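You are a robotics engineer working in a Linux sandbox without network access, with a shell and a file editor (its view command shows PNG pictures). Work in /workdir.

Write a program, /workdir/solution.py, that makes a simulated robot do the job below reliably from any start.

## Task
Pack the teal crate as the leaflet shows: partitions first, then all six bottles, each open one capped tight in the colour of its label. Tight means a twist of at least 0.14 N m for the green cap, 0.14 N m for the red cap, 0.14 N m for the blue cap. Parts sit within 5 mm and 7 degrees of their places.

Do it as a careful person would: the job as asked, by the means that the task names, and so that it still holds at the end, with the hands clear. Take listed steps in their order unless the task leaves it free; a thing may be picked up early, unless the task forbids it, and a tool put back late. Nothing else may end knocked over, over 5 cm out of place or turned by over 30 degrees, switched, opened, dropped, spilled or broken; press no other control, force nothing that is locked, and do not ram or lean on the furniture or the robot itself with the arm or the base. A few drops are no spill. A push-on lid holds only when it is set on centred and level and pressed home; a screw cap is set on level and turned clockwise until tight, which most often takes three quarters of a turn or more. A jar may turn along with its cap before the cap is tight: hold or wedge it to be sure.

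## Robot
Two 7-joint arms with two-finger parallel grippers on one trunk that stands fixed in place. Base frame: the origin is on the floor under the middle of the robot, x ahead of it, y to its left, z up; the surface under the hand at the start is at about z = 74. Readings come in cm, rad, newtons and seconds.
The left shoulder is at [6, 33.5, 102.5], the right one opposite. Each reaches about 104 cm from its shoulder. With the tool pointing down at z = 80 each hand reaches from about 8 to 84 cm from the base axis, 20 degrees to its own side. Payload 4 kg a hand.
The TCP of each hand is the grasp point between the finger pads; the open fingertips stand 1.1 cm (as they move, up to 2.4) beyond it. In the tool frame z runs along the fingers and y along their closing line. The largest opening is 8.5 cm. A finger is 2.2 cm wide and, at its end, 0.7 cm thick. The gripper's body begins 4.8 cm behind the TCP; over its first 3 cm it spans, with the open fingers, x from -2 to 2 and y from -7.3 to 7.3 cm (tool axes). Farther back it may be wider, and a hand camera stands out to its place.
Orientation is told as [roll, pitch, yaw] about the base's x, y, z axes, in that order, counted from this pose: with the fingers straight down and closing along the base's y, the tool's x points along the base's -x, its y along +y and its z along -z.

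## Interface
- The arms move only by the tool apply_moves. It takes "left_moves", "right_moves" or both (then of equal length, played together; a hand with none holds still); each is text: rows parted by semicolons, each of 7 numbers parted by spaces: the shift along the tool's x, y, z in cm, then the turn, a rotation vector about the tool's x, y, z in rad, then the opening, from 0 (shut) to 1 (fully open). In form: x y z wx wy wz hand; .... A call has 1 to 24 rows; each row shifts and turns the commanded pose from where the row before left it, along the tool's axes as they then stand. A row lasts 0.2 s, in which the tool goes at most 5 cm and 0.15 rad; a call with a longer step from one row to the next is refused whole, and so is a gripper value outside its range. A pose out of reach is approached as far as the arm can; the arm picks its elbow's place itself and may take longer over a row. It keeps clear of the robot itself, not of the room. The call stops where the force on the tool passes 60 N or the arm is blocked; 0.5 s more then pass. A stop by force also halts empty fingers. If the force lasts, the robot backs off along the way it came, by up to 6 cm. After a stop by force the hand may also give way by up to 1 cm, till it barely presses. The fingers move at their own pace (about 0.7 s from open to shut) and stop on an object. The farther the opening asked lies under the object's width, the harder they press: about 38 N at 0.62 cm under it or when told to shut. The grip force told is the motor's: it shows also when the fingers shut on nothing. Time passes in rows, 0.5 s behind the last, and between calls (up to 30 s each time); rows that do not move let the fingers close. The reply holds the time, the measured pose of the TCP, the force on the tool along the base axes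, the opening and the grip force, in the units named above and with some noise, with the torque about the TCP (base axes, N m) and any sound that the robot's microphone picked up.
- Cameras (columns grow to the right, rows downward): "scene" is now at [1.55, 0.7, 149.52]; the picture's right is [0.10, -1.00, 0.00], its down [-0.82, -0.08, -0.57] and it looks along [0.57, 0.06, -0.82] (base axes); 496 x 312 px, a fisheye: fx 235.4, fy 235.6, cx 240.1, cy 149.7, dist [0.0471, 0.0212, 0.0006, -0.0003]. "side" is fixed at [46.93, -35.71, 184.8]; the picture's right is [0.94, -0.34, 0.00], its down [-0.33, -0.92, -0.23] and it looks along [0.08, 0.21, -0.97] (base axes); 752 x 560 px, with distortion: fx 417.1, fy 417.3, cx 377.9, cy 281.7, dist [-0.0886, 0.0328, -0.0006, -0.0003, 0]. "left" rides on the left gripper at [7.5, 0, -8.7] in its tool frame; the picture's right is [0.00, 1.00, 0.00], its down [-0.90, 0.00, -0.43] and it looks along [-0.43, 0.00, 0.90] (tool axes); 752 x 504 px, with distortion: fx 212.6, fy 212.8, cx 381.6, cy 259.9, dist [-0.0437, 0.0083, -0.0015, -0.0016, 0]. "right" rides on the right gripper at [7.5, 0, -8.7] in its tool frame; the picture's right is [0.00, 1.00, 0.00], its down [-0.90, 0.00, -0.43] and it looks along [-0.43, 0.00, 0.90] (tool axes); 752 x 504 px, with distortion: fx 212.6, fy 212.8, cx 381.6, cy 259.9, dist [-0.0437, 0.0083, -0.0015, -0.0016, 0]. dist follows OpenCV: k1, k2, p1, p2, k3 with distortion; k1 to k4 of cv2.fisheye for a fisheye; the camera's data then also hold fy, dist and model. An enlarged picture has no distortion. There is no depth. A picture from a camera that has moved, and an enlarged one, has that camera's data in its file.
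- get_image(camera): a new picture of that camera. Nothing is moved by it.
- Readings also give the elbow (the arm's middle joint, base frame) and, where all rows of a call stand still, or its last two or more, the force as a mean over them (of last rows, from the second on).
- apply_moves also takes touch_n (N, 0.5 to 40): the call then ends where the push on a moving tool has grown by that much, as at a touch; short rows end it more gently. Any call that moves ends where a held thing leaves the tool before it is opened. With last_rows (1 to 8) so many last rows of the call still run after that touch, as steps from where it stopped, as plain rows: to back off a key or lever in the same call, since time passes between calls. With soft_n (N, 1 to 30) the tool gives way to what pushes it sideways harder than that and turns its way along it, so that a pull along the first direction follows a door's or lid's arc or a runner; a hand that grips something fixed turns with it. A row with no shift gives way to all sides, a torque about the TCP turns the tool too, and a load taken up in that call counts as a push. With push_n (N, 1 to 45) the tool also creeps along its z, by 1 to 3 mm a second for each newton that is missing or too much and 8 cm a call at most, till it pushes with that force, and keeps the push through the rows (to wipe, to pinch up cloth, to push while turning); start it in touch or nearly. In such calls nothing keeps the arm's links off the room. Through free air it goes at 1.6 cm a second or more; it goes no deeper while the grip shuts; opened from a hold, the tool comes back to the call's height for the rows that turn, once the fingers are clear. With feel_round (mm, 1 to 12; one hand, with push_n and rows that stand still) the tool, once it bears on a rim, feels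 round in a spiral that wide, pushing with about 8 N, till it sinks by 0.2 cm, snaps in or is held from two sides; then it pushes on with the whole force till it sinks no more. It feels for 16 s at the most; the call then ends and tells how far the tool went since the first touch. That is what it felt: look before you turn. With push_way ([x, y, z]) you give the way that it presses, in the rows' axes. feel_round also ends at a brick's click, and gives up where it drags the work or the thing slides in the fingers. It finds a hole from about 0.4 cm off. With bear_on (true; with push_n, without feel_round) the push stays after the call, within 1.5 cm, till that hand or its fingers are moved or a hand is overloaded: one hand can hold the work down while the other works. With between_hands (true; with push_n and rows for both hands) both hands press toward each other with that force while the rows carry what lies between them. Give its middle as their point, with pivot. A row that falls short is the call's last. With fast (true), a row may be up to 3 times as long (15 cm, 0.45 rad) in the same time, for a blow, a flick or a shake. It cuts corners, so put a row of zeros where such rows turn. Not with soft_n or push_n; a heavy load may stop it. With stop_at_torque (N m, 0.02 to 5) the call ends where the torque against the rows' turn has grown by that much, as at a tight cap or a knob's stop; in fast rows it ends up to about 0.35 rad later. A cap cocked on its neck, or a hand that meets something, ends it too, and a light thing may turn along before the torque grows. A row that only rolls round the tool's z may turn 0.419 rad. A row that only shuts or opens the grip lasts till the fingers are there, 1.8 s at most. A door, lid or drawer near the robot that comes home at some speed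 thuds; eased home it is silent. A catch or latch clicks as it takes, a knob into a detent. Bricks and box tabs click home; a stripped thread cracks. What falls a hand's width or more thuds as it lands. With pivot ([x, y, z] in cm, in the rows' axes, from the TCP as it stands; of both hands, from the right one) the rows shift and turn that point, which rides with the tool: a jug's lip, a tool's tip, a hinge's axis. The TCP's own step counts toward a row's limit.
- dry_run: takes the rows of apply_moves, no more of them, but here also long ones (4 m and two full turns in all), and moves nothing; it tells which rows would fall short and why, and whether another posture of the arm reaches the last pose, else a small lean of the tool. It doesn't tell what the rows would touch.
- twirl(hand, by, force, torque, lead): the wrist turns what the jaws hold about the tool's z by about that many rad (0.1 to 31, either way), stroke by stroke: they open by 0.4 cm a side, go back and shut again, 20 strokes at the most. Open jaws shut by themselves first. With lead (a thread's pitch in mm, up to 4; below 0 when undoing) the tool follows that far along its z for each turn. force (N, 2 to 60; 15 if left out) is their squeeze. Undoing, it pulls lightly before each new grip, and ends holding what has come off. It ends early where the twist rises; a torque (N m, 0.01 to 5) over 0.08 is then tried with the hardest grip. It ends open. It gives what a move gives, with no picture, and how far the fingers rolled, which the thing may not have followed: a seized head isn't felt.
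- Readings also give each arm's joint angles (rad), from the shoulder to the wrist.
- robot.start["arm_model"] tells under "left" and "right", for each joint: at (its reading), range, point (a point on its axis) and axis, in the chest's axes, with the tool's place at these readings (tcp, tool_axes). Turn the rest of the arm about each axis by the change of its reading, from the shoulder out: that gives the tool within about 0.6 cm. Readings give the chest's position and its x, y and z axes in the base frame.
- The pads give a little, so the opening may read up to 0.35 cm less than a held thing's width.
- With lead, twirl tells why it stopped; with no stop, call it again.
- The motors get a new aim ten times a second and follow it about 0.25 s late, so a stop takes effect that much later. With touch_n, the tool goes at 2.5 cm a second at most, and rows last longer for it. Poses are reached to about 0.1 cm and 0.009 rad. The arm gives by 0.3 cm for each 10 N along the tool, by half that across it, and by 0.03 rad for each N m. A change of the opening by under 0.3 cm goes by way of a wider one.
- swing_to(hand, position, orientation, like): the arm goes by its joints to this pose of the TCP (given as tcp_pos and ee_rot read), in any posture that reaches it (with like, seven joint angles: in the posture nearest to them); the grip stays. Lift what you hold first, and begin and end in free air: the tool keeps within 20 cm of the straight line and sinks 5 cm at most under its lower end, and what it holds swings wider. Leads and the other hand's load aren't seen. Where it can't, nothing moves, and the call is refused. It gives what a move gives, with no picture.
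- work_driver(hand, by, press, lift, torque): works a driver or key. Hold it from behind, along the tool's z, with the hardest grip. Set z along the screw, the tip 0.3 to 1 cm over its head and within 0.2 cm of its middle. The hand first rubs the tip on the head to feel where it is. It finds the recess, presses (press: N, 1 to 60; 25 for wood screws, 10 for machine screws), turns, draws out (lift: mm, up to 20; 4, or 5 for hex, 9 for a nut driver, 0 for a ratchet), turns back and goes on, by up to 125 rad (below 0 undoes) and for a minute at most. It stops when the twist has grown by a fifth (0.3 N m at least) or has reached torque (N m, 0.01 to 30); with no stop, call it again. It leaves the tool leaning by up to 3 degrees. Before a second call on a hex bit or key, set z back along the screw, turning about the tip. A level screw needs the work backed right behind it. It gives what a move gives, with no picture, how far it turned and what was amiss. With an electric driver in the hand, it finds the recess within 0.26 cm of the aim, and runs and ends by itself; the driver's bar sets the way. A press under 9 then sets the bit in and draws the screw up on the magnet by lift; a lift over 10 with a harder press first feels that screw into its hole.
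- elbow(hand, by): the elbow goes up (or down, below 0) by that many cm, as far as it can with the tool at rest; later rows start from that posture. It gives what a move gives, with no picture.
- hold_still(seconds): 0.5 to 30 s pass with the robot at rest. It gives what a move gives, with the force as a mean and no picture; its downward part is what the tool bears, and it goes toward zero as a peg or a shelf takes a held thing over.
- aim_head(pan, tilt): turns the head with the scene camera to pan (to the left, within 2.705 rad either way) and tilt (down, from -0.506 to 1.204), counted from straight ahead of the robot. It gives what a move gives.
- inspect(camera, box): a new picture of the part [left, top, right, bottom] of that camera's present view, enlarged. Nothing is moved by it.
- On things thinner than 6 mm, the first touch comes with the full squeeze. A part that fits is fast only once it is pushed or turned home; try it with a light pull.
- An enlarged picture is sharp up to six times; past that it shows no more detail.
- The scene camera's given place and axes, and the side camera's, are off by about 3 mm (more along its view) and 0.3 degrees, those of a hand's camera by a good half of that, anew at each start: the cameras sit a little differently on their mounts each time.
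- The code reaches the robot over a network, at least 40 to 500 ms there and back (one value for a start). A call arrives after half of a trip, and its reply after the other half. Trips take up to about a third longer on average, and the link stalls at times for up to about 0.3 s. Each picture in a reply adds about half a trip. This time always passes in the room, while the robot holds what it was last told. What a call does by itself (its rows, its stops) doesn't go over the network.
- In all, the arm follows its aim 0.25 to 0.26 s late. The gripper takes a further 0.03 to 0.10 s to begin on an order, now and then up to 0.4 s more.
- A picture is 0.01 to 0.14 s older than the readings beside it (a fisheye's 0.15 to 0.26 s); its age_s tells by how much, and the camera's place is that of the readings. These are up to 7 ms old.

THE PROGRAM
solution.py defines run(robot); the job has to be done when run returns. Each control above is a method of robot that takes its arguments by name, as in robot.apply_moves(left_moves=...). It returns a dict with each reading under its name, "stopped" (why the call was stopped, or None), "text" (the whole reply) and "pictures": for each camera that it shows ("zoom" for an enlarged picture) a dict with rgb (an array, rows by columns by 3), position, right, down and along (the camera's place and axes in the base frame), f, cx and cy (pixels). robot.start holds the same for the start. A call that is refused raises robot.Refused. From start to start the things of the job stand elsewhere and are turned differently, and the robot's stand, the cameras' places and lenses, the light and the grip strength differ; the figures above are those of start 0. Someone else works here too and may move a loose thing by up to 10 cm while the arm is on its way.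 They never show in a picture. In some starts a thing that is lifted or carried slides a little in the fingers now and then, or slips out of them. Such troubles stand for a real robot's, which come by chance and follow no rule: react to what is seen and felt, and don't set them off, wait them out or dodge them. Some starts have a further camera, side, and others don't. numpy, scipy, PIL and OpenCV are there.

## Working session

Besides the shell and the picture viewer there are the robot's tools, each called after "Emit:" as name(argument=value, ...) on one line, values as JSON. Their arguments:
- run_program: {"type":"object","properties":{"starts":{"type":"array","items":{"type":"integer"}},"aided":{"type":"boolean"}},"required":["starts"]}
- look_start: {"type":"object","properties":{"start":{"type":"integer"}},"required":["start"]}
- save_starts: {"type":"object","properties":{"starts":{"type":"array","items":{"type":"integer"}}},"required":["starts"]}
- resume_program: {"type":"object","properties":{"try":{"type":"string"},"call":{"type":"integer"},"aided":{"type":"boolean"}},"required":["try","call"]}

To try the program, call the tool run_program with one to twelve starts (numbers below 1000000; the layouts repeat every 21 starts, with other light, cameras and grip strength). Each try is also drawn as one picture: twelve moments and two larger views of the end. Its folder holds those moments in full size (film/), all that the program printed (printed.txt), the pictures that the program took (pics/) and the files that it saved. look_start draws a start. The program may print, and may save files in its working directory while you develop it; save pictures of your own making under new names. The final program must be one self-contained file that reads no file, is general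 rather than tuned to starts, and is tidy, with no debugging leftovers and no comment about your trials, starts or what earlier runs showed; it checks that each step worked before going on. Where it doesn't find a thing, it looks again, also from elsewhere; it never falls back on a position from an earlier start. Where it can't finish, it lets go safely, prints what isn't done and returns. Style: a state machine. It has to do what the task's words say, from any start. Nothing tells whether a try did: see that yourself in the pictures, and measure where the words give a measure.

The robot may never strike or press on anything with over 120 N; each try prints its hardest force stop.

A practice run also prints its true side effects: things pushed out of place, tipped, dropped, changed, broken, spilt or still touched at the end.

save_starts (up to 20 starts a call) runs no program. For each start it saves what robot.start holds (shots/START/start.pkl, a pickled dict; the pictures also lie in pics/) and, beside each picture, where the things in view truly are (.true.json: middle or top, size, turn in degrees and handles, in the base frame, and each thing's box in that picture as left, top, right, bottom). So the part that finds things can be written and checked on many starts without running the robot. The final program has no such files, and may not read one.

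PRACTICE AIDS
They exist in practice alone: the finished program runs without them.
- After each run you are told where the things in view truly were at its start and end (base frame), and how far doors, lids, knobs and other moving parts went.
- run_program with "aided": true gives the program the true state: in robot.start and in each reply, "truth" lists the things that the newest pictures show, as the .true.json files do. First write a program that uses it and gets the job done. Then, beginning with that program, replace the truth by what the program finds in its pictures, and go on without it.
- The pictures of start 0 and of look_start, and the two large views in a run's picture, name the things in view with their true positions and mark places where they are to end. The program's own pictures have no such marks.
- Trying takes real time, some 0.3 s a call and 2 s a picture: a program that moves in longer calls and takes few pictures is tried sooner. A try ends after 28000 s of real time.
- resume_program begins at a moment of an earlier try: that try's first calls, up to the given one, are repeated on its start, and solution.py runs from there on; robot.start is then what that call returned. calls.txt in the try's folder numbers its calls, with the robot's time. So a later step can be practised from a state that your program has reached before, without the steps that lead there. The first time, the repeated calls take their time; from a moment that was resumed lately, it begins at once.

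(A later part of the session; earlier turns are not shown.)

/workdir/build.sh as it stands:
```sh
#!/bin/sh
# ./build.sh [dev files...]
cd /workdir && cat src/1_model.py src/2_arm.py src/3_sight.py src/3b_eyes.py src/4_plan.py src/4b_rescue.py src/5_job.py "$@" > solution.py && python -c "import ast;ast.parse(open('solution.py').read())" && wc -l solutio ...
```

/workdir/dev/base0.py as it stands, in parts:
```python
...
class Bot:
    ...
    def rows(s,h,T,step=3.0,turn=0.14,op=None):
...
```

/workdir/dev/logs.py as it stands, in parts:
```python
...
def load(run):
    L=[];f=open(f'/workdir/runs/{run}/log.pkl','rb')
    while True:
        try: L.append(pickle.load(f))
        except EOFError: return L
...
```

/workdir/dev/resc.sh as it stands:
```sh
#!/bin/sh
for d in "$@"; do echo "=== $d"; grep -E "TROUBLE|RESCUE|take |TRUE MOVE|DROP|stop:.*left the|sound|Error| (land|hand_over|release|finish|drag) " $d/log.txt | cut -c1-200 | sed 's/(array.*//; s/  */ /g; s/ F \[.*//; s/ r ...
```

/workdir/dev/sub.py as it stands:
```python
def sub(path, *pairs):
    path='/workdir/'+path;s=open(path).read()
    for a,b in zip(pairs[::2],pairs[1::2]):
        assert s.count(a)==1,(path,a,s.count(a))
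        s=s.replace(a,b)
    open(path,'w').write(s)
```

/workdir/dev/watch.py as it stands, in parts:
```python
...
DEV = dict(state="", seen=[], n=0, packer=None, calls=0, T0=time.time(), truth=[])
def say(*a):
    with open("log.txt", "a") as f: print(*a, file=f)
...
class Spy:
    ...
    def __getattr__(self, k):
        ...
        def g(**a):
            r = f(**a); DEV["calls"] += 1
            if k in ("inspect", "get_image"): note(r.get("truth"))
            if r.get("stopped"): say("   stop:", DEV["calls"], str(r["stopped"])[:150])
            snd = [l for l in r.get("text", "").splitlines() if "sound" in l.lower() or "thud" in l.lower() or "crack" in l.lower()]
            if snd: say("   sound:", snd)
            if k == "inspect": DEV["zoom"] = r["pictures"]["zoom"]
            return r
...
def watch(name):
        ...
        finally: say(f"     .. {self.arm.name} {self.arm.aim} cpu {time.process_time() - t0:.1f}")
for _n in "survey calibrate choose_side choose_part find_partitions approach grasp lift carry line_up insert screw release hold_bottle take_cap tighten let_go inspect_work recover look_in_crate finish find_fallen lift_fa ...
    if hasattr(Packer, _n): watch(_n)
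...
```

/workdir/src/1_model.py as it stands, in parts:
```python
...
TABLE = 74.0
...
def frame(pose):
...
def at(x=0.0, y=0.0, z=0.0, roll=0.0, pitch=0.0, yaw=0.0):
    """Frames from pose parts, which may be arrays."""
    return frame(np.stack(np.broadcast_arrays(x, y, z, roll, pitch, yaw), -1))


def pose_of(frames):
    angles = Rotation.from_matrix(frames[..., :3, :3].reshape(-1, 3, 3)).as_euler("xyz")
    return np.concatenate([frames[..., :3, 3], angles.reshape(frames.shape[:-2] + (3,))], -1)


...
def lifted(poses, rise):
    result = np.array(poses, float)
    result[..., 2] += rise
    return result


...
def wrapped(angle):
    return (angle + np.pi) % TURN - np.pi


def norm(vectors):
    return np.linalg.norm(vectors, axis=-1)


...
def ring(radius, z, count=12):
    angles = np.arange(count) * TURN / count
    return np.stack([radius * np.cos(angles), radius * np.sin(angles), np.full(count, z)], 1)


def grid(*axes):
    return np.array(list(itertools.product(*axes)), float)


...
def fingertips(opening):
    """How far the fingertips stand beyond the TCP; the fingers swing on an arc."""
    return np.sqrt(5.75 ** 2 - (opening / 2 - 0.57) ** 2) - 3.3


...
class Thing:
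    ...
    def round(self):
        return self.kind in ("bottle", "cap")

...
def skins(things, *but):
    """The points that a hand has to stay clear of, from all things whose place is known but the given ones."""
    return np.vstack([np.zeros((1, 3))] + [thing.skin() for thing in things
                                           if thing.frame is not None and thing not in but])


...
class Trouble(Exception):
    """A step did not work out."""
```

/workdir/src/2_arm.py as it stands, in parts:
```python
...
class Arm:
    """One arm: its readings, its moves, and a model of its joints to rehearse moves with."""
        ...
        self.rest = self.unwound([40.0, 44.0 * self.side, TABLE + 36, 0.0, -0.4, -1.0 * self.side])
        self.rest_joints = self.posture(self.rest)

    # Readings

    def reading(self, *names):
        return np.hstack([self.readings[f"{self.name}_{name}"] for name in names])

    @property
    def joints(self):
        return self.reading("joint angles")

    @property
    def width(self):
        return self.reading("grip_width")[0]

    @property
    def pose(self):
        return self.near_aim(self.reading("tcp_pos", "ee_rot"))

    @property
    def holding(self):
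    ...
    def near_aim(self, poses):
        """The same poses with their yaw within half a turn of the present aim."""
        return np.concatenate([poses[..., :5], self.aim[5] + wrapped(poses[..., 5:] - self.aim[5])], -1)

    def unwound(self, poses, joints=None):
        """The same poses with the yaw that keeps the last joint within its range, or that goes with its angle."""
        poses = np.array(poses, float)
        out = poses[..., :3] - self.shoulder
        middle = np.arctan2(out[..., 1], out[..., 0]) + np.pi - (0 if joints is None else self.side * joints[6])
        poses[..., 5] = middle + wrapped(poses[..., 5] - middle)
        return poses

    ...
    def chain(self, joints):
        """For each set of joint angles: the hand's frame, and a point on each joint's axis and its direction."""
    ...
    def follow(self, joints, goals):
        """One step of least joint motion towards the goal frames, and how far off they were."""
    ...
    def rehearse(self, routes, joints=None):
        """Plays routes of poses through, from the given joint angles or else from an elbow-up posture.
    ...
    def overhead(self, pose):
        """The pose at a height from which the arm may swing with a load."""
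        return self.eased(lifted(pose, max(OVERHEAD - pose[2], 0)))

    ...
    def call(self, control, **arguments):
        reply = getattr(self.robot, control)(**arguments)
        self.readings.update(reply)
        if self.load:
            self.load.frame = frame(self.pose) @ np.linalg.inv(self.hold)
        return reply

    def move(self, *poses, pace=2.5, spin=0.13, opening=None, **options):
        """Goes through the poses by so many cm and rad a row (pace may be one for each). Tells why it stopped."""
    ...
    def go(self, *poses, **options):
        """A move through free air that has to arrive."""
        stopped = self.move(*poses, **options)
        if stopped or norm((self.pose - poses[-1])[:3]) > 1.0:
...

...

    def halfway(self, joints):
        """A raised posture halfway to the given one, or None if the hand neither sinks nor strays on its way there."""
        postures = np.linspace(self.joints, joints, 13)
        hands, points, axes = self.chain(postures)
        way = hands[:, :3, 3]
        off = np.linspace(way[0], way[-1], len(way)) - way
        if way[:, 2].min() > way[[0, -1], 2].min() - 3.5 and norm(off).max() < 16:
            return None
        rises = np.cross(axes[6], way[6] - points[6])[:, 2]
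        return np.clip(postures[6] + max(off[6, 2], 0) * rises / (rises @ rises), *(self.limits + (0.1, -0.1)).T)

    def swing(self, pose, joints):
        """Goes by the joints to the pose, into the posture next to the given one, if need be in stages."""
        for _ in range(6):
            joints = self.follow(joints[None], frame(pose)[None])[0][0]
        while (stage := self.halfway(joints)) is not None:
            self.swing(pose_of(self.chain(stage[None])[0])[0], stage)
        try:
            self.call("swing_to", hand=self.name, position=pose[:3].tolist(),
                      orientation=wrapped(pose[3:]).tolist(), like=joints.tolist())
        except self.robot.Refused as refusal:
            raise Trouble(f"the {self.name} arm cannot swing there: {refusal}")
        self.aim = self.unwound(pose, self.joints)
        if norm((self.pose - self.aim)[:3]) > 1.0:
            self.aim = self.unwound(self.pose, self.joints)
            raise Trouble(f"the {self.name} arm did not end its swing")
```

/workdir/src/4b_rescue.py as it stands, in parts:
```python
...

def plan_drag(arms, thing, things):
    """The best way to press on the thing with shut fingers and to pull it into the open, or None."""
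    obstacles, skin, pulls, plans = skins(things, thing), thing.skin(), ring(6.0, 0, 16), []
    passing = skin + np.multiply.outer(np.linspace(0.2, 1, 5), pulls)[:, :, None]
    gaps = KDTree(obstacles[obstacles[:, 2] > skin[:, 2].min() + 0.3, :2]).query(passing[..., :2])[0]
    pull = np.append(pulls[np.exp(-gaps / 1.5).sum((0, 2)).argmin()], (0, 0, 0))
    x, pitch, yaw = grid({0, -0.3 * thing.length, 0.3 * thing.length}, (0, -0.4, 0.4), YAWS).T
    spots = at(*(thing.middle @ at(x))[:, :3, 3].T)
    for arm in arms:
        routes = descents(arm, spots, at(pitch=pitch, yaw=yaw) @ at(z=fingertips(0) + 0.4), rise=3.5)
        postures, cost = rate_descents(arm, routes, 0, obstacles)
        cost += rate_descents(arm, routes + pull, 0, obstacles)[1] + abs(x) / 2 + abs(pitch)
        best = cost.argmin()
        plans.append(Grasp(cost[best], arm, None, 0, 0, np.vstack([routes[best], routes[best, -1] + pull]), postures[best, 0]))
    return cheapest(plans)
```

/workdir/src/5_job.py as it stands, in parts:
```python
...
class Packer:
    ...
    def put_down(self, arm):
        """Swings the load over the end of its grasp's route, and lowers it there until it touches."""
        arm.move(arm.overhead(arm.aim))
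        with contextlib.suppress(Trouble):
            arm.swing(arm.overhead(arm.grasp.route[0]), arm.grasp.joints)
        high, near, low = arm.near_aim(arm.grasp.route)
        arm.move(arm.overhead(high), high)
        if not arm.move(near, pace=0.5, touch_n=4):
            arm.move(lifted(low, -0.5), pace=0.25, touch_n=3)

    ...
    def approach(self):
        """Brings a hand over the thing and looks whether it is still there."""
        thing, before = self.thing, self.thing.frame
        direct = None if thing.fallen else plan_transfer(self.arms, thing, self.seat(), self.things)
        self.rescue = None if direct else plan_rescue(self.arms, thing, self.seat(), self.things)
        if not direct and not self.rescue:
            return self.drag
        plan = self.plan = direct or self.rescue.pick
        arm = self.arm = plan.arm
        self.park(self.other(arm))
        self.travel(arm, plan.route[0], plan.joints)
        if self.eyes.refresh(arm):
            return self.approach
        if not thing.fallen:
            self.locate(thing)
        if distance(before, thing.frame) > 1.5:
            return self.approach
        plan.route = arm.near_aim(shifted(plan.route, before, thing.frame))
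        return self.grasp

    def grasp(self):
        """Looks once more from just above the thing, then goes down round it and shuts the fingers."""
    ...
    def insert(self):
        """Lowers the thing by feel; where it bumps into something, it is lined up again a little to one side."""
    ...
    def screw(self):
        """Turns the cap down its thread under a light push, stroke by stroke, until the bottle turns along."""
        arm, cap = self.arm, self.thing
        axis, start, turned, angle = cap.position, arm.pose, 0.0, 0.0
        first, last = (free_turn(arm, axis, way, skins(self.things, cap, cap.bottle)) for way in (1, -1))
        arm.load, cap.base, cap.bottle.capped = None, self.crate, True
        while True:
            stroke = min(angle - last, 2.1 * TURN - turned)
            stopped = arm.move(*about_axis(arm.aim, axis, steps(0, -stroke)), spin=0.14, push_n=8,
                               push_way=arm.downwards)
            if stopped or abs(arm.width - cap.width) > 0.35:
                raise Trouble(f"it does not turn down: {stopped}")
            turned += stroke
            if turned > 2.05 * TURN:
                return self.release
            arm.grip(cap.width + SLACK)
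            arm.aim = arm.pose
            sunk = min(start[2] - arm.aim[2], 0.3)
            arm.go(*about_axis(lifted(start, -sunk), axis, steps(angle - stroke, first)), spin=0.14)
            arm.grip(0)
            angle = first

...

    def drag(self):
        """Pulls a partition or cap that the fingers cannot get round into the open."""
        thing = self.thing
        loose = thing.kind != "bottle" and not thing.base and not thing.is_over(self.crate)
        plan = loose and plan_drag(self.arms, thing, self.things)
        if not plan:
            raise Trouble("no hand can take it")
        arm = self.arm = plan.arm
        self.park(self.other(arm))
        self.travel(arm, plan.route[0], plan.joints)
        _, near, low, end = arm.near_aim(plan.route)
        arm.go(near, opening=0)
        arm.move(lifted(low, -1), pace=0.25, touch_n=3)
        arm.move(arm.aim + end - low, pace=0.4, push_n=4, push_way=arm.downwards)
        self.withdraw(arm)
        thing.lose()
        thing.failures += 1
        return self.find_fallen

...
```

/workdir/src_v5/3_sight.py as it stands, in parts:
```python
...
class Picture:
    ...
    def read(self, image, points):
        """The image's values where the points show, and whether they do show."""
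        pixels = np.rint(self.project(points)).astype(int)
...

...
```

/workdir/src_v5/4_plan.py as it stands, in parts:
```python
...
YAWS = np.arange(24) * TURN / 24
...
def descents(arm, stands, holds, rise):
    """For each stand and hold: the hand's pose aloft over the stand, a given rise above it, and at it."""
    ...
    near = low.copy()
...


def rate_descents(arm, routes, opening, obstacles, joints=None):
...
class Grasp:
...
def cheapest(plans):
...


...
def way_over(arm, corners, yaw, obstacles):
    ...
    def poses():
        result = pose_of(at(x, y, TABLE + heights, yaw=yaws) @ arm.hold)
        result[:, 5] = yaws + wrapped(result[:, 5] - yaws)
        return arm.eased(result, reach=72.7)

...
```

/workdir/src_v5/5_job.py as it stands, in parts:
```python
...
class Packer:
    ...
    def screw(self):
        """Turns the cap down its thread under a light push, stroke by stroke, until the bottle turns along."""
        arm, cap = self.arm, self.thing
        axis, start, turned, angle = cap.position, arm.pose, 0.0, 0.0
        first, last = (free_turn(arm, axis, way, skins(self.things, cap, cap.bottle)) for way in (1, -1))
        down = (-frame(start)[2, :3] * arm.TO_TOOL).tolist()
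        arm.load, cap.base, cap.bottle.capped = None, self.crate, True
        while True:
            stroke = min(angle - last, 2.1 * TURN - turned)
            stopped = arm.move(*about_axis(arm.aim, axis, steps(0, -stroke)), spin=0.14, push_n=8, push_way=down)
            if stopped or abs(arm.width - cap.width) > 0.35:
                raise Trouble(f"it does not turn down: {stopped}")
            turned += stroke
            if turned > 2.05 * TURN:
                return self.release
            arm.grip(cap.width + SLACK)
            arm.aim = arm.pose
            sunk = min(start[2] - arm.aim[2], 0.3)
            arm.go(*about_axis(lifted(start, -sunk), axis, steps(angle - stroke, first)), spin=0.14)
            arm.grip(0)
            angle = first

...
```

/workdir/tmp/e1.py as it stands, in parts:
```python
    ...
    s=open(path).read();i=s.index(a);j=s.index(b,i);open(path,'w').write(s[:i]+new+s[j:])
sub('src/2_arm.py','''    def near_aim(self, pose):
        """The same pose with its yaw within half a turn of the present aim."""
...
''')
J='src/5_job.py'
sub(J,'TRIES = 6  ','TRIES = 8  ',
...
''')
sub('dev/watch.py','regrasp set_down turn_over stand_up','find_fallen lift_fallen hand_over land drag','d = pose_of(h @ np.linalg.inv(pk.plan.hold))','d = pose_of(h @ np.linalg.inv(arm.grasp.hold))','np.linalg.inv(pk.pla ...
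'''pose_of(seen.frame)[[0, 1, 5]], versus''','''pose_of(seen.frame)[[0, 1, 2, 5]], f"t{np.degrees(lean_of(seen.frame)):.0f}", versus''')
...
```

View /workdir/runs/023_start136/film.png

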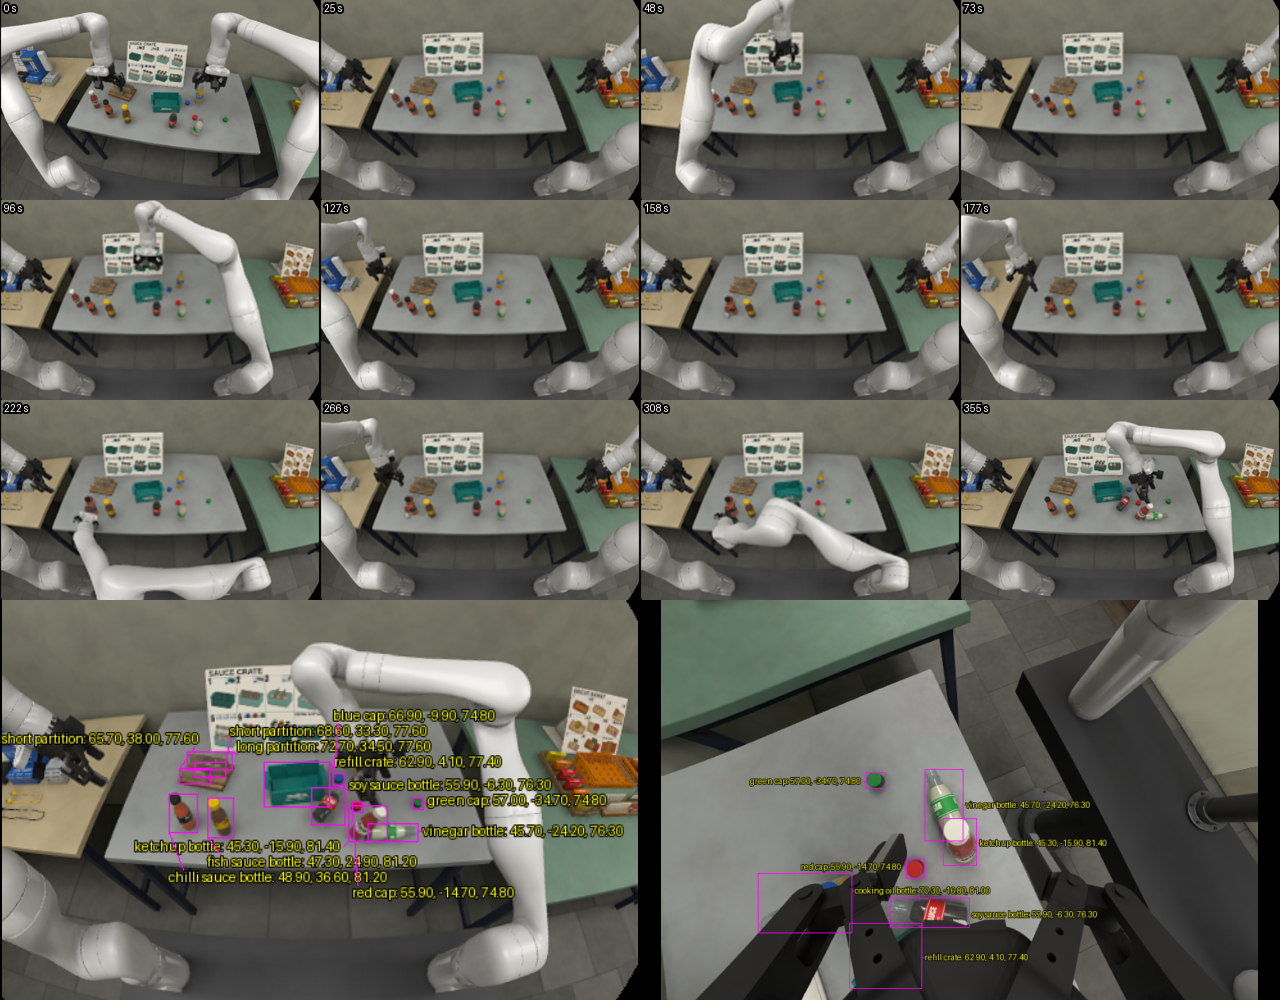

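```bash
cd /workdir && cat > dev/x_swing.py <<'E'

import pickle
np.set_printoptions(precision=2, suppress=True, linewidth=200)
def run(robot):
    R = pickle.load(open('/workdir/runs/023_start135/start.pkl', 'rb')); R.update({k: v for k, v in robot.start.items() if k != 'pictures'})
    arm = Arm(robot, 'left', R); arm.opening = 0
    print(arm.aim, arm.joints, R['right_tcp_pos'])
    def attempt(tag, pose, joints, like=True):
        q0 = arm.joints
        P = arm.chain(np.linspace(q0, joints, 21))[0][:, :3, 3]
        line = np.linspace(P[0], P[-1], 21)
        try:
            a = dict(hand='left', position=pose[:3].tolist(), orientation=wrapped(pose[3:]).tolist())
            if like: a['like'] = list(joints)
            r = arm.call('swing_to', **a); ok = 'OK'
        except robot.Refused as e: ok = 'NO'
        print(tag, pose, joints, 'dev', norm(P - line).max().round(1), 'sink', (min(P[0, 2], P[-1, 2]) - P[:, 2].min()).round(1), ok, arm.joints - joints)
        return ok.startswith('OK')
    home, qh = arm.aim.copy(), arm.joints
    for meet in ([50.43, -0.5, 114.13, -0.62, -0.14, 0.11], [46.49, -5.24, 111.78, -0.67, -0.62, 0.17]):
        route = descents(arm, frame(meet)[None], np.eye(4), rise=9.0)[:, 1:]
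        post, strain = arm.rehearse(route); print('route', route[0], post[0], strain, 'stage', arm.halfway(post[0, 0]))
        if attempt('as run', route[0, 0], post[0, 0]): attempt('back', home, qh)
        for n in (2, 4):
            for k in np.linspace(qh, post[0, 0], n + 1)[1:]:
                attempt(f'piece/{n}', pose_of(arm.chain(k[None])[0])[0], k)
            for k in np.linspace(arm.joints, qh, 5)[1:]:
                attempt('back', pose_of(arm.chain(k[None])[0])[0], k)
E
./build.sh dev/x_swing.py
```

```text
2188 solution.py
```

Emit:
resume_program(try="023_start135", call=101)

```text
start 135: the program ran to its end; ended at 386 s after 30 calls; force stops 0; side effects: partition long is still touched; picture: runs/024_start135/film.png
truly, at the start (base frame, cm): refill crate middle [56.1, -22.0, 77.4], turned -83.0 degrees; long partition middle [69.1, 19.1, 77.6], turned -110.0 degrees; short partition middle [62.6, 23.5, 77.6], turned -110.0 degrees; short partition middle [64.8, 18.5, 77.6], turned -110.0 degrees; ketchup bottle middle [43.8, 6.4, 81.2], turned -41.0 degrees; fish sauce bottle middle [43.5, 18.7, 81.2], turned -90.0 degrees; chilli sauce bottle middle [53.0, 15.4, 81.2], turned 103.0 degrees; vinegar bottle middle [73.4, -45.5, 81.0], turned -5.0 degrees; soy sauce bottle middle [68.7, -24.0, 81.0], turned -30.0 degrees; cooking oil bottle middle [74.0, -16.5, 81.0], turned -103.0 degrees; green cap middle [67.4, -39.8, 74.8], turned 82.0 degrees; red cap middle [58.5, -48.3, 74.8], turned -166.0 degrees; blue cap middle [45.6, -4.3, 74.8], turned -8.0 degrees; partition holder middle [65.5, 20.4, 75.0], turned -110.0 degrees
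truly, at the end (base frame, cm): refill crate middle [56.1, -22.0, 77.4], turned -83.0 degrees; long partition middle [71.3, 3.7, 109.7], turned -100.0 degrees; short partition middle [62.6, 23.5, 77.6], turned -110.0 degrees; short partition middle [64.8, 18.5, 77.6], turned -110.0 degrees; ketchup bottle middle [43.8, 6.4, 81.2], turned -41.0 degrees; fish sauce bottle middle [43.5, 18.7, 81.2], turned -90.0 degrees; chilli sauce bottle middle [53.0, 15.4, 81.2], turned 103.0 degrees; vinegar bottle middle [73.4, -45.5, 81.0], turned -5.0 degrees; soy sauce bottle middle [68.7, -24.0, 81.0], turned -30.0 degrees; cooking oil bottle middle [74.0, -16.5, 81.0], turned -103.0 degrees; green cap middle [67.4, -39.8, 74.8], turned 82.0 degrees; red cap middle [58.5, -48.3, 74.8], turned -166.0 degrees; blue cap middle [45.6, -4.3, 74.8], turned -8.0 degrees; partition holder middle [65.5, 20.4, 75.0], turned -110.0 degrees; leaflet middle [90.8, -18.8, 87.3], turned -97.0 degrees
4 111.78  -0.67  -0.62   0.17]] [[ 0.67 -0.14 -0.06  1.93 -0.08  0.47  2.52]
 [ 0.68  0.08 -0.07  1.92 -0.04  0.27  2.48]] [0.] stage None
as run [ 41.5   -0.43 117.52  -0.67  -0.62   0.17] [ 0.67 -0.14 -0.06  1.93 -0.08  0.47  2.52] dev 4.4 sink 0.0 NO [-0.19  0.86  0.34 -1.26 -0.14  0.92 -4.22]
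piece/2 [ 59.25   1.41 117.12  -0.15   0.62   2.26] [ 0.57  0.3   0.11  1.3  -0.15  0.93  0.41] dev 1.2 sink 0.0 OK [-0.04  0.   -0.07 -0.    0.04 -0.   -0.03]
piece/2 [ 41.5   -0.43 117.52  -0.67  -0.62   0.17] [ 0.67 -0.14 -0.06  1.93 -0.08  0.47  2.52] dev 1.2 sink 0.0 OK [ 0.06 -0.    0.05  0.    0.03 -0.   -0.03]
back [ 50.7   -0.27 118.01  -0.74   0.18   1.08] [ 0.67  0.08  0.06  1.61 -0.09  0.7   1.44] dev 0.3 sink 0.0 OK [-0.05  0.   -0.06 -0.01  0.02  0.   -0.01]
back [ 59.16   1.3  117.07  -0.16   0.61   2.26] [ 0.6   0.29  0.14  1.3  -0.14  0.93  0.39] dev 0.3 sink 0.0 OK [-0.01  0.   -0.01  0.   -0.   -0.    0.  ]
back [ 66.13   3.77 114.75   0.38   0.34  -2.77] [ 0.54  0.51  0.21  0.98 -0.18  1.16 -0.66] dev 0.3 sink 0.0 OK [ 0.01 -0.    0.02  0.01 -0.01 -0.01  0.01]
back [ 71.14   6.65 111.09   0.37  -0.08  -1.75] [ 0.48  0.73  0.28  0.67 -0.22  1.39 -1.7 ] dev 0.3 sink 0.0 OK [-0.    0.   -0.   -0.01  0.    0.01 -0.  ]
piece/4 [ 66.21   3.9  114.75   0.39   0.33  -2.77] [ 0.52  0.51  0.2   0.98 -0.19  1.16 -0.65] dev 0.3 sink 0.0 OK [-0.02  0.   -0.03 -0.    0.01  0.   -0.01]
piece/4 [ 59.25   1.41 117.12  -0.15   0.62   2.26] [ 0.57  0.3   0.11  1.3  -0.15  0.93  0.41] dev 0.3 sink 0.0 OK [-0.05 -0.   -0.07 -0.    0.03  0.   -0.02]
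piece/4 [ 50.76  -0.21 118.09  -0.74   0.19   1.07] [ 0.62  0.08  0.03  1.61 -0.12  0.7   1.46] dev 0.3 sink 0.0 OK [-0.09  0.   -0.1  -0.    0.01  0.   -0.01]
piece/4 [ 41.5   -0.43 117.52  -0.67  -0.62   0.17] [ 0.67 -0.14 -0.06  1.93 -0.08  0.47  2.52] dev 0.3 sink 0.0 OK [-0.05 -0.   -0.04  0.   -0.03 -0.    0.03]
back [ 50.77  -0.19 118.13  -0.74   0.2    1.07] [ 0.59  0.08  0.    1.61 -0.14  0.7   1.48] dev 0.3 sink 0.0 OK [-0.08  0.   -0.09 -0.01  0.02  0.   -0.01]
back [ 59.31   1.48 117.15  -0.14   0.62   2.27] [ 0.55  0.29  0.1   1.3  -0.17  0.93  0.42] dev 0.3 sink 0.0 OK [ 0.01  0.    0.   -0.    0.01  0.   -0.01]
back [ 66.28   3.98 114.75   0.4    0.33  -2.77] [ 0.51  0.51  0.19  0.98 -0.19  1.16 -0.64] dev 0.3 sink 0.0 OK [ 0. -0.  0. -0.  0. -0. -0.]
back [ 71.14   6.65 111.09   0.37  -0.08  -1.75] [ 0.48  0.73  0.28  0.67 -0.22  1.39 -1.7 ] dev 0.3 sink 0.0 OK [ 0.01  0.01  0.02 -0.01 -0.01  0.01  0.01]
```

```bash
cd /workdir && python - <<'E'
import sys; sys.path.insert(0,'dev')
from sub import sub
s=open('src/2_arm.py').read()
a=s.index('    def halfway'); 
s=s[:a]+'''    def halfway(self, joints):
        """The posture halfway to the given one, raised so that the hand does not sag."""
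        postures = np.linspace(self.joints, joints, 3)
        hands, points, axes = self.chain(postures)
        sag = max(hands[::2, 2, 3].mean() - hands[1, 2, 3], 0)
        rises = np.cross(axes[1], hands[1, :3, 3] - points[1])[:, 2]
        return np.clip(postures[1] + sag * rises / (rises @ rises), *(self.limits + (0.1, -0.1)).T)

    def swing(self, pose, joints):
        """Goes by the joints to the pose, into the posture next to the given one; in stages if that is refused."""
        for _ in range(6):
            joints = self.follow(joints[None], frame(pose)[None])[0][0]
        try:
            self.call("swing_to", hand=self.name, position=pose[:3].tolist(),
                      orientation=wrapped(pose[3:]).tolist(), like=joints.tolist())
        except self.robot.Refused as refusal:
            if abs(joints - self.joints).max() < 0.5:
                raise Trouble(f"the {self.name} arm cannot swing there: {refusal}")
            stage = self.halfway(joints)
            self.swing(pose_of(self.chain(stage[None])[0][0]), stage)
            self.swing(pose, joints)
        self.aim = self.unwound(pose, self.joints)
        if norm((self.pose - self.aim)[:3]) > 1.0:
            self.aim = self.unwound(self.pose, self.joints)
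            raise Trouble(f"the {self.name} arm did not end its swing")
'''
open('src/2_arm.py','w').write(s)
sub('src/5_job.py','''        with contextlib.suppress(Trouble):
            arm.swing(arm.overhead(arm.grasp.route[0]), arm.grasp.joints)
        high, near, low = arm.near_aim(arm.grasp.route)
        arm.move(arm.overhead(high), high)
''','''        arm.swing(arm.overhead(arm.grasp.route[0]), arm.grasp.joints)
        high, near, low = arm.near_aim(arm.grasp.route)
        arm.go(high)
''')
sub('dev/watch.py','''            r = f(**a); DEV["calls"] += 1
''','''            try: r = f(**a)
            except self.Refused as e:
                arm = [x for x in DEV["packer"].arms if x.name == a.get("hand", x.name)][0]
                say("   refused", k, str(e)[:40], arm.joints, np.array(a.get("like", 0)), np.array(a.get("position", 0))); raise
            DEV["calls"] += 1
''')
E
for s in 126 127 129; do echo == $s; grep -A12 " drag " runs/023_start$s/log.txt | grep -v "NO \|stop:\|approach\|find_" | cut -c1-170 | head -24; done; grep -B3 -A12 " land " runs/023_start129/log.txt | head -22 | cut -c1-200
```

```text
== 126
  249.0 c92 drag [long partition] real 374
   move stopped off [-0.07 -0.09  1.02  0.   -0.   -0.  ] F [ 1.5 -0.8  0.6] T [-0.01 -0.02  0.02] w 0.0
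   move done off [ 0.02 -0.16 -0.6   0.    0.01 -0.  ] F [-1.7 -1.5  4.4] T [-0.04  0.03  0.01] w 0.0
     .. left [63.02 10.7  98.    0.    0.4   1.31] cpu 1.4
   see#47 long partition: ok 0.55=0.83*0.66 n46 [58.54  2.51 76.2   2.45] t103 err [-0.15  0.51  0.9 ] yaw -1.4 TILT 81
   see#50 long partition: ok 0.78=0.97*0.81 n282 [58.66  2.06 75.05 -0.67] t99 err [ 0.01  0.08 -0.  ] yaw -0.5 TILT 81
     .. left [58.58  5.74 99.    0.    0.    0.41] cpu 13.0
     .. left [58.58  5.74 99.    0.    0.    0.41] cpu 0.2
  311.2 c112 drag [long partition] real 465
   move stopped off [ 0.   -0.01  0.86  0.    0.01  0.  ] F [-1.1  0.1  0.4] T [-0.01  0.02  0.01] w 0.0
   move done off [ 0.06 -0.23 -0.91  0.01 -0.   -0.  ] F [-0.5 -2.1  4.5] T [-0.06  0.07  0.01] w 0.0
     .. left [62.89  9.64 98.    0.    0.    3.93] cpu 1.8
   see#54 long partition: ok 0.37=0.80*0.47 n58 [61.02  7.54 74.42 -0.65] t42 err [-0.65  1.5   2.04] yaw 1.6 TILT 81
   see#57 long partition: ok 0.79=0.98*0.81 n271 [58.66  2.07 75.02 -0.67] t98 err [ 0.01 -0.01 -0.01] yaw 0.5 TILT 81
     .. left [58.07  6.81 99.    0.    0.    0.43] cpu 9.3
     .. left [58.07  6.81 99.    0.    0.    0.43] cpu 0.1
  371.0 c130 drag [long partition] real 546
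   move stopped off [ 0.02 -0.    0.89  0.    0.   -0.  ] F [-0.7 -0.2  0.5] T [0.02 0.   0.  ] w 0.0
   move done off [ 0.08 -0.2  -0.92 -0.    0.   -0.  ] F [-1.3 -3.1  5.6] T [-0.06  0.01  0.02] w 0.0
     .. left [62.92  9.77 98.   -0.    0.    0.78] cpu 1.1
   see#61 long partition: ok 0.38=0.87*0.43 n63 [58.89  4.3  78.92  2.5 ] t139 err [-0.51  1.54  2.06] yaw 2.0 TILT 81
   see#64 long partition: ok 0.76=0.97*0.79 n277 [58.67  2.11 75.01  2.47] t98 err [ 0.02  0.03 -0.  ] yaw 0.4 TILT 81
     .. left [58.21  6.85 99.    0.    0.    0.43] cpu 8.5
     .. left [58.21  6.85 99.    0.    0.    0.43] cpu 0.1
== 127
  557.0 c246 drag [first short partition] real 848
   move stopped off [-0.01 -0.04  0.7   0.    0.    0.  ] F [-1.7  0.   0.2] T [-0.02 -0.01  0.03] w 0.01
   move done off [ 0.09 -0.02 -1.76  0.   -0.   -0.  ] F [-0.7  0.5 -0.1] T [0.03 0.04 0.01] w 0.01
     .. left [56.06 23.2  98.    0.   -0.    0.26] cpu 1.1
   see#96 first short partition: ok 0.62=0.84*0.74 n83 [61.7  27.11 77.12 -1.35] t119 err [-0.07 -0.04  0.06] yaw 0.6 TILT 60
   see#99 first short partition: ok 0.78=0.98*0.79 n360 [61.68 27.12 77.07  1.78] t120 err [-0.07 -0.02 -0.02] yaw 0.0 TILT 60
     .. left [57.15 26.82 99.    0.    0.    0.77] cpu 7.4
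     .. left [57.15 26.82 99.    0.    0.    0.77] cpu 0.1
  614.2 c264 drag [first short partition] real 908
   move stopped off [-0.02  0.01  0.78  0.   -0.    0.  ] F [-1.7 -0.2  1.1] T [0.03 0.   0.01] w 0.01
   move done off [ 0.18  0.02 -1.4  -0.   -0.    0.  ] F [2.8 0.6 4.8] T [ 0.03 -0.04 -0.01] w 0.01
     .. left [52.88 23.47 98.   -0.   -0.4   0.78] cpu 1.2
   see#103 first short partition: ok 0.63=0.84*0.75 n83 [61.7  27.1  77.13 -1.35] t120 err [-0.04 -0.04  0.02] yaw 0.4 TILT 60
   see#106 first short partition: ok 0.77=0.98*0.79 n361 [61.66 27.12 77.04 -1.36] t120 err [-0.08 -0.02 -0.06] yaw 0.0 TILT 60
     .. left [57.18 26.82 99.    0.    0.    0.77] cpu 8.0
     .. left [57.18 26.82 99.    0.    0.    0.77] cpu 0.1
  666.3 c282 drag [first short partition] real 972
   move stopped off [ 0.02  0.04  0.78  0.    0.   -0.01] F [-0.5  0.   1.6] T [0.01 0.01 0.01] w 0.0
   move done off [ 0.22  0.02 -1.4  -0.01 -0.01  0.  ] F [3.2 0.  3.5] T [ 0.03 -0.07 -0.01] w 0.0
     .. left [53.08 23.52 98.   -0.   -0.4   0.78] cpu 1.1
   see#110 first short partition: ok 0.62=0.82*0.75 n82 [61.75 27.12 77.04 -1.36] t119 err [-0.   -0.02 -0.03] yaw 0.3 TILT 60
   see#113 first short partition: ok 0.78=0.98*0.79 n360 [56.63 26.05 74.11  1.78] t60 err [-0.03 -0.02  0.  ] yaw 0.0 TILT 60
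     .. left [57.22 26.84 99.    0.    0.    0.77] cpu 6.8
     .. left [57.22 26.84 99.    0.    0.    0.77] cpu 0.1
== 129
  526.9 c213 drag [first short partition] real 786
   move stopped off [ 0.03 -0.08  1.18  0.   -0.    0.  ] F [-1.5  1.1  0.5] T [-0.04 -0.01 -0.03] w 0.02
   move done off [ 0.02 -0.11 -0.03  0.    0.   -0.  ] F [ 1.2 -1.   3. ] T [-0.04 -0.01 -0.01] w 0.02
     .. left [69.98  2.23 98.    0.    0.4   1.83] cpu 1.1
   see#95 first short partition: ok 0.61=0.91*0.66 n71 [69.91  3.54 75.14 -2.87] t92 err [-0.77  0.05  0.95] yaw -0.2 TILT 90
   see#98 first short partition: ok 0.72=0.98*0.73 n378 [70.66  3.5  74.16 -2.86] t89 err [-0.01  0.01  0.09] yaw 0.1 TILT 90
     .. left [68.94  1.56 99.   -0.14 -0.11  0.44] cpu 7.2
     .. left [68.94  1.56 99.   -0.14 -0.11  0.44] cpu 0.2
  582.7 c231 drag [first short partition] real 848
   move stopped off [ 0.02 -0.02  0.73  0.    0.    0.  ] F [0.5 0.5 1.4] T [ 0.05 -0.02  0.01] w 0.01
   move done off [ 0.04 -0.07 -0.01 -0.    0.    0.  ] F [ 1.7 -0.8  3.7] T [ 0.   -0.05 -0.04] w 0.01
     .. right [62.54 -0.36 98.   -0.01 -0.01  1.31] cpu 1.1
   see#102 first short partition: ok 0.65=0.92*0.70 n70 [60.84  3.59 73.99  0.25] t89 err [ 0.19 -0.01 -0.04] yaw -0.6 TILT 90
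   see#105 first short partition: ok 0.73=0.98*0.74 n387 [62.18 -2.2  74.3   0.26] t91 err [ 0.02 -0.    0.17] yaw -0.3 TILT 90
     .. left [59.86  1.7  99.    0.    0.    0.37] cpu 7.5
     .. right [64.03  1.38 98.   -0.03  0.1   3.4 ] cpu 5.7
   RESCUE [61.42  0.7  74.15] tilt 90 cost 16.9 pick right w5.85 lean 0 at [2.7  1.65 3.  ] land left at [-3.12  0.    5.98] (array([ 50.  ,  -0.33, 112.02,   0.45,  -0.5
  668.3 c254 grasp [first short partition] real 941
     .. left [66.89  1.89 99.   -0.09 -0.07  0.42] cpu 13.3
  237.0 c89 approach [long partition] real 370
     .. right [67.01 -1.23 98.    0.34  0.    5.67] cpu 2.8
   RESCUE [68.44  0.81 76.9 ] tilt 19 cost 0.6 pick right w0.3 lean 19 at [0.   0.   6.03] land right at [0.   0.   6.03] None
  265.5 c93 grasp [long partition] real 401
   see#43 long partition: ok 0.82=0.97*0.84 n84 [69.08  1.64 73.9   2.52] t19 err [ 0.09  0.03 -0.17] yaw -0.5 TILT 19
   move done off [ 0.01  0.05 -0.01  0.    0.    0.  ] F [1.3 0.4 0.7] T [0.02 0.02 0.04] w 1.77
   take right w 0.29 for 0.3 F [0.3 0.7 1.1]
     .. right [67.91  0.02 79.76  0.34 -0.    5.66] cpu 0.1
  277.3 c100 lift_fallen [long partition] real 414
     .. right [ 67.91   0.02 111.     0.39  -0.03   5.66] cpu 0.0
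  282.9 c102 land [long partition] real 422
     .. right [ 67.51 -11.55 111.    -0.03   0.22   3.35] cpu 0.0
  289.8 c103 carry [long partition] real 431
   TROUBLE the hand cannot bring it to its place
     .. right [ 67.51 -11.55 111.    -0.03   0.22   3.35] cpu 1.4
  289.8 c105 recover [long partition] real 440
   move done off [-0.    0.04 -0.01  0.    0.01  0.  ] F [ 0.4  0.1 -0.4] T [-0.02  0.   -0.02] w 0.29
   stop: 110 stopped in row 5 (right hand): the force on the tool changed by as much as was asked; the commanded pose now lies on the row's line, as far along as t
   move stopped off [ 0.03  0.06  6.57  0.   -0.    0.  ] F [ 0.3 -0.5 -0.6] T [ 0.05 -0.03 -0.02] w 0.29
   see#49 leaflet: ok 0.47=0.86*0.54 n318 [ 86.34 -14.59  74.    -1.27] t0 
   see#49 crate: ok 0.64=0.79*0.81 n186 [ 67.64 -11.78  74.    -2.94] t0 err [0.04 0.02 0.  ] yaw 0.4
```

```bash
cd /workdir && python - <<'E'
import sys; sys.path.insert(0,'dev')
from sub import sub
s=open('src/4b_rescue.py').read()
a=s.index('def plan_drag')
s=s[:a]+'''def plan_shove(arms, thing, things):
    """The best way to push the thing along the table into the open with shut fingers, or None."""
    obstacles, skin, ways, plans = skins(things, thing), thing.skin(), ring(1, 0, 16), []
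    passing = skin + np.multiply.outer(np.linspace(1, 8, 6), ways)[:, :, None]
    gaps = KDTree(obstacles[obstacles[:, 2] > skin[:, 2].min() + 0.3, :2]).query(passing[..., :2])[0]
    middle = thing.middle[:3, 3]
    in_line = abs(np.cross(ways[:, None], skin - middle)[..., 2]) < 1.5
    starts = middle - ways * (2.2 + (in_line * (ways @ (middle - skin).T)).max(1, keepdims=True))
    way, pitch, yaw = grid(range(len(ways)), (0, -0.4, 0.4), YAWS[::2]).T
    way = way.astype(int)
    hands = at(z=0.05 + 1.1 * np.sin(abs(pitch)), pitch=pitch, yaw=yaw) @ at(z=fingertips(0))
    for arm in arms:
        routes = descents(arm, at(*starts[way, :2].T, TABLE), hands, rise=4.0)
        postures, cost = rate_descents(arm, routes, 0, skins(things))
        pushes = routes[:, 2:] + np.pad(ways[way], ((0, 0), (0, 3)))[:, None] * [[3], [6], [9]]
        cost += rate_descents(arm, pushes, 0, obstacles)[1] + 60 * np.exp(-gaps).mean((0, 2))[way] + abs(pitch)
        best = cost.argmin()
        plans.append(Grasp(cost[best], arm, None, 0, 0, np.vstack([routes[best], pushes[best, -1]]), postures[best, 0]))
    return cheapest(plans)
'''
open('src/4b_rescue.py','w').write(s)
sub('src/5_job.py','return self.drag','return self.shove','''    def drag(self):
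        """Pulls a partition''','''    def shove(self):
        """Pushes a partition''','plan_drag','plan_shove','''        arm.move(lifted(low, -1), pace=0.25, touch_n=3)
        arm.move(arm.aim + end - low, pace=0.4, push_n=4, push_way=arm.downwards)
''','''        arm.move(low, pace=0.3, touch_n=3)
        arm.move(arm.aim + end - low, pace=0.4, touch_n=6)
''','''        arm.load, cap.base, cap.bottle.capped = None''','''        down = (-frame(start)[2, :3] * arm.TO_TOOL).tolist()
        arm.load, cap.base, cap.bottle.capped = None''','''push_n=8,
                               push_way=arm.downwards)''','push_n=8, push_way=down)')
sub('src/2_arm.py','''    @property
    def downwards(self):
        """Straight down, in the axes of the rows."""
        return (-frame(self.aim)[2, :3] * self.TO_TOOL).tolist()

''','')
sub('src/4_plan.py','result = pose_of(at(x, y, TABLE + heights, yaw=yaws) @ arm.hold)','result = pose_of(at(x, y, TABLE + heights, yaw=yaws - pose_of(arm.hold)[5]) @ arm.hold)')
sub('dev/watch.py',' land drag"',' land shove"')
sub('dev/resc.sh','drag','shove')
s=open('dev/b_rescue.py').read().replace('plan_drag','plan_shove');open('dev/b_rescue.py','w').write(s)
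E
timeout 560 dev/two.sh dev/b_rescue.py 0 9 17 2>&1 | sort -n | cut -c1-220; grep -B12 -A3 "TROUBLE the red" runs/023_start134/log.txt | cut -c1-200;  dev/resc.sh runs/023_start13[014]
```

```text
 0 long  [59.9  5.7 74.2] tilt  90 cpu  0.2 NONE picks 0 drag left 11.7 [50.12  9.73 76.47  0.    0.    1.05] [ 8.31 -3.44] crate [55.77 -3.03 74.  ]
 9 long  [67.4 28.1 77.8] tilt  47 cpu  0.7 NONE picks 0
17 first [62.4 19.4 75.6] tilt 118 cpu  0.0 NONE picks 0
   move stopped off [ 0.    0.05  0.55  0.   -0.   -0.  ] F [0.3 1.1 0.9] T [-0.01  0.01  0.  ] w 3.13
     .. left [47.01 -9.95 98.    0.   -0.    3.06] cpu 0.1
  351.9 c135 find_fallen [green cap] real 498
   see#39 green cap: ok 0.70=0.84*0.83 n204 [47.11 -9.98 73.82 -3.12] t8 err [ 0.11  0.07 -0.18]
   see#42 green cap: ok 0.61=0.97*0.63 n280 [46.91 -9.94 75.54 -2.15] t179 err [ 0.    0.06 -0.06]
     .. right [ 45.28 -10.93  99.     0.     0.     5.72] cpu 7.7
  377.1 c146 approach [red cap] real 543
     .. right [ 55.69 -28.24  98.     0.     0.     1.57] cpu 2.9
   RESCUE [ 55.69 -28.24  74.8 ] tilt 180 cost 9.9 pick right w3.15 lean 0 at [ 0.    0.   -1.46] land left at [0.   0.   2.66] (array([ 51.41,  -7.34, 113.38,  -1.55,  -0.47,   3.1 ]), array([ 51.52,
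  392.7 c149 grasp [red cap] real 561
   see#45 red cap: NO 0.00=0.02*0.01 n110 [ 55.39 -28.05  75.74   0.  ] t180 err [ 3.59 -3.45  0.14]
   see#46 red cap: NO 0.00=0.01*0.01 n158 [ 55.38 -28.04  75.73   0.  ] t180 err [ 6.78 -6.34  0.13]
   TROUBLE the red cap is not where it was
     .. right [ 55.69 -28.24  81.56   0.     0.     1.57] cpu 0.3
  396.8 c152 recover [red cap] real 568
   see#50 leaflet: ok 0.51=0.86*0.59 n273 [85.49 -2.75 74.   -1.48] t0 
=== runs/023_start130
 RESCUE [ 71.75 -45.88 74.8 ] tilt 180 cost 9.9 pick right w3.15 lean 0 at [ 0. -0. -1.46] land left at [0. 0. 2.66] 
 take right w 3.1 for 3.15
 170.3 c55 hand_over [green cap]
 take left w 3.14 for 3.15
 228.8 c75 land [green cap]
 RESCUE [52.94 20.84 74.8 ] tilt 180 cost 9.9 pick left w3.15 lean 0 at [-0. 0. -1.46] land right at [0. 0. 2.66] 
 take left w 3.14 for 3.15
 325.0 c108 hand_over [green cap]
 take right w 3.19 for 3.15
 373.9 c128 land [green cap]
 RESCUE [ 63.25 -42.66 74.8 ] tilt 180 cost 10.0 pick right w3.15 lean 0 at [ 0. -0. -1.46] land left at [0. 0. 2.66] 
 take right w 3.13 for 3.15
 467.7 c162 hand_over [red cap]
 take left w 3.14 for 3.15
 524.4 c184 land [red cap]
 RESCUE [53.17 20.08 74.8 ] tilt 180 cost 9.9 pick left w3.15 lean 0 at [ 0. 0. -1.46] land right at [0. 0. 2.66] 
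 take left w 3.1 for 3.15
 624.1 c217 hand_over [red cap]
 take right w 3.11 for 3.15
 681.7 c235 land [red cap]
 RESCUE [ 51.49 -31.44 74.8 ] tilt 180 cost 9.8 pick right w3.15 lean 15 at [-0. -0.48 -1. ] land left at [0. 0. 2.66] 
 take right w 3.15 for 3.15
 777.2 c269 hand_over [blue cap]
 take left w 3.07 for 3.15
 831.4 c290 land [blue cap]
 RESCUE [52.95 19.84 74.8 ] tilt 180 cost 10.0 pick left w3.15 lean 0 at [ 0. 0. -1.46] land right at [0. 0. 2.66] 
 take left w 3.18 for 3.15
 925.3 c323 hand_over [blue cap]
 TROUBLE the left arm cannot swing there: it found no way there; nothing moved
 RESCUE [53.08 19.88 74.8 ] tilt 180 cost 9.9 pick left w3.15 lean 0 at [-0. 0. -1.46] land right at [0. 0. 2.66] 
 take left w 3.07 for 3.15
 1026.5 c363 hand_over [blue cap]
 take right w 3.15 for 3.15
 1068.2 c379 land [blue cap]
 1133.3 c401 finish [blue cap]
=== runs/023_start131
 take left w 3.1 for 3.15
 DROP ketchup bottle from [50.15 32.56 77.14] carry
 TROUBLE dropped on purpose
 RESCUE [53.64 18.11 76.39] tilt 88 cost 4.3 pick right w4.5 lean 28 at [0.86 0.13 7. ] land right at [0.86 0.13 7. ] None
 take right w 4.58 for 4.5
 248.3 c96 land [ketchup bottle]
 take left w 3.09 for 3.15
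 DROP fish sauce bottle from [42.98 8.66 77.05] carry
 TROUBLE dropped on purpose
 RESCUE [39.37 8.09 76.45] tilt 88 cost 3.6 pick right w4.5 lean 43 at [0.71 0.01 7.21] land right at [0.71 0.01 7.21] None
 take right w 4.54 for 4.5
 444.4 c171 land [fish sauce bottle]
 take left w 3.12 for 3.15
 DROP chilli sauce bottle from [46.81 28.6 76.99] carry
 TROUBLE dropped on purpose
 598.1 c236 finish [blue cap]
=== runs/023_start134
 RESCUE [ 64.24 -25.5 74.8 ] tilt 180 cost 9.9 pick right w3.15 lean 0 at [-0. -0. -1.46] land left at [0. 0. 2.66] 
 take right w 3.16 for 3.15
 154.3 c53 hand_over [green cap]
 take left w 3.13 for 3.15
 196.5 c74 land [green cap]
 RESCUE [ 47.27 -10.05 74.8 ] tilt 180 cost 9.9 pick right w3.15 lean 0 at [ 0. 0. -1.46] land left at [0. 0. 2.66] 
 take right w 3.16 for 3.15
 282.1 c107 hand_over [green cap]
 take left w 3.13 for 3.15
 322.8 c125 land [green cap]
 RESCUE [ 55.69 -28.24 74.8 ] tilt 180 cost 9.9 pick right w3.15 lean 0 at [ 0. 0. -1.46] land left at [0. 0. 2.66] 
 TROUBLE the red cap is not where it was
 RESCUE [51.87 3.62 74.8 ] tilt 180 cost 9.9 pick left w3.15 lean 0 at [ 0. -0. -1.46] land right at [0. 0. 2.66] 
 take left w 3.16 for 3.15
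 473.8 c184 hand_over [blue cap]
 TROUBLE the left arm cannot swing there: it found no way there; nothing moved
 534.1 c210 finish [blue cap]
```

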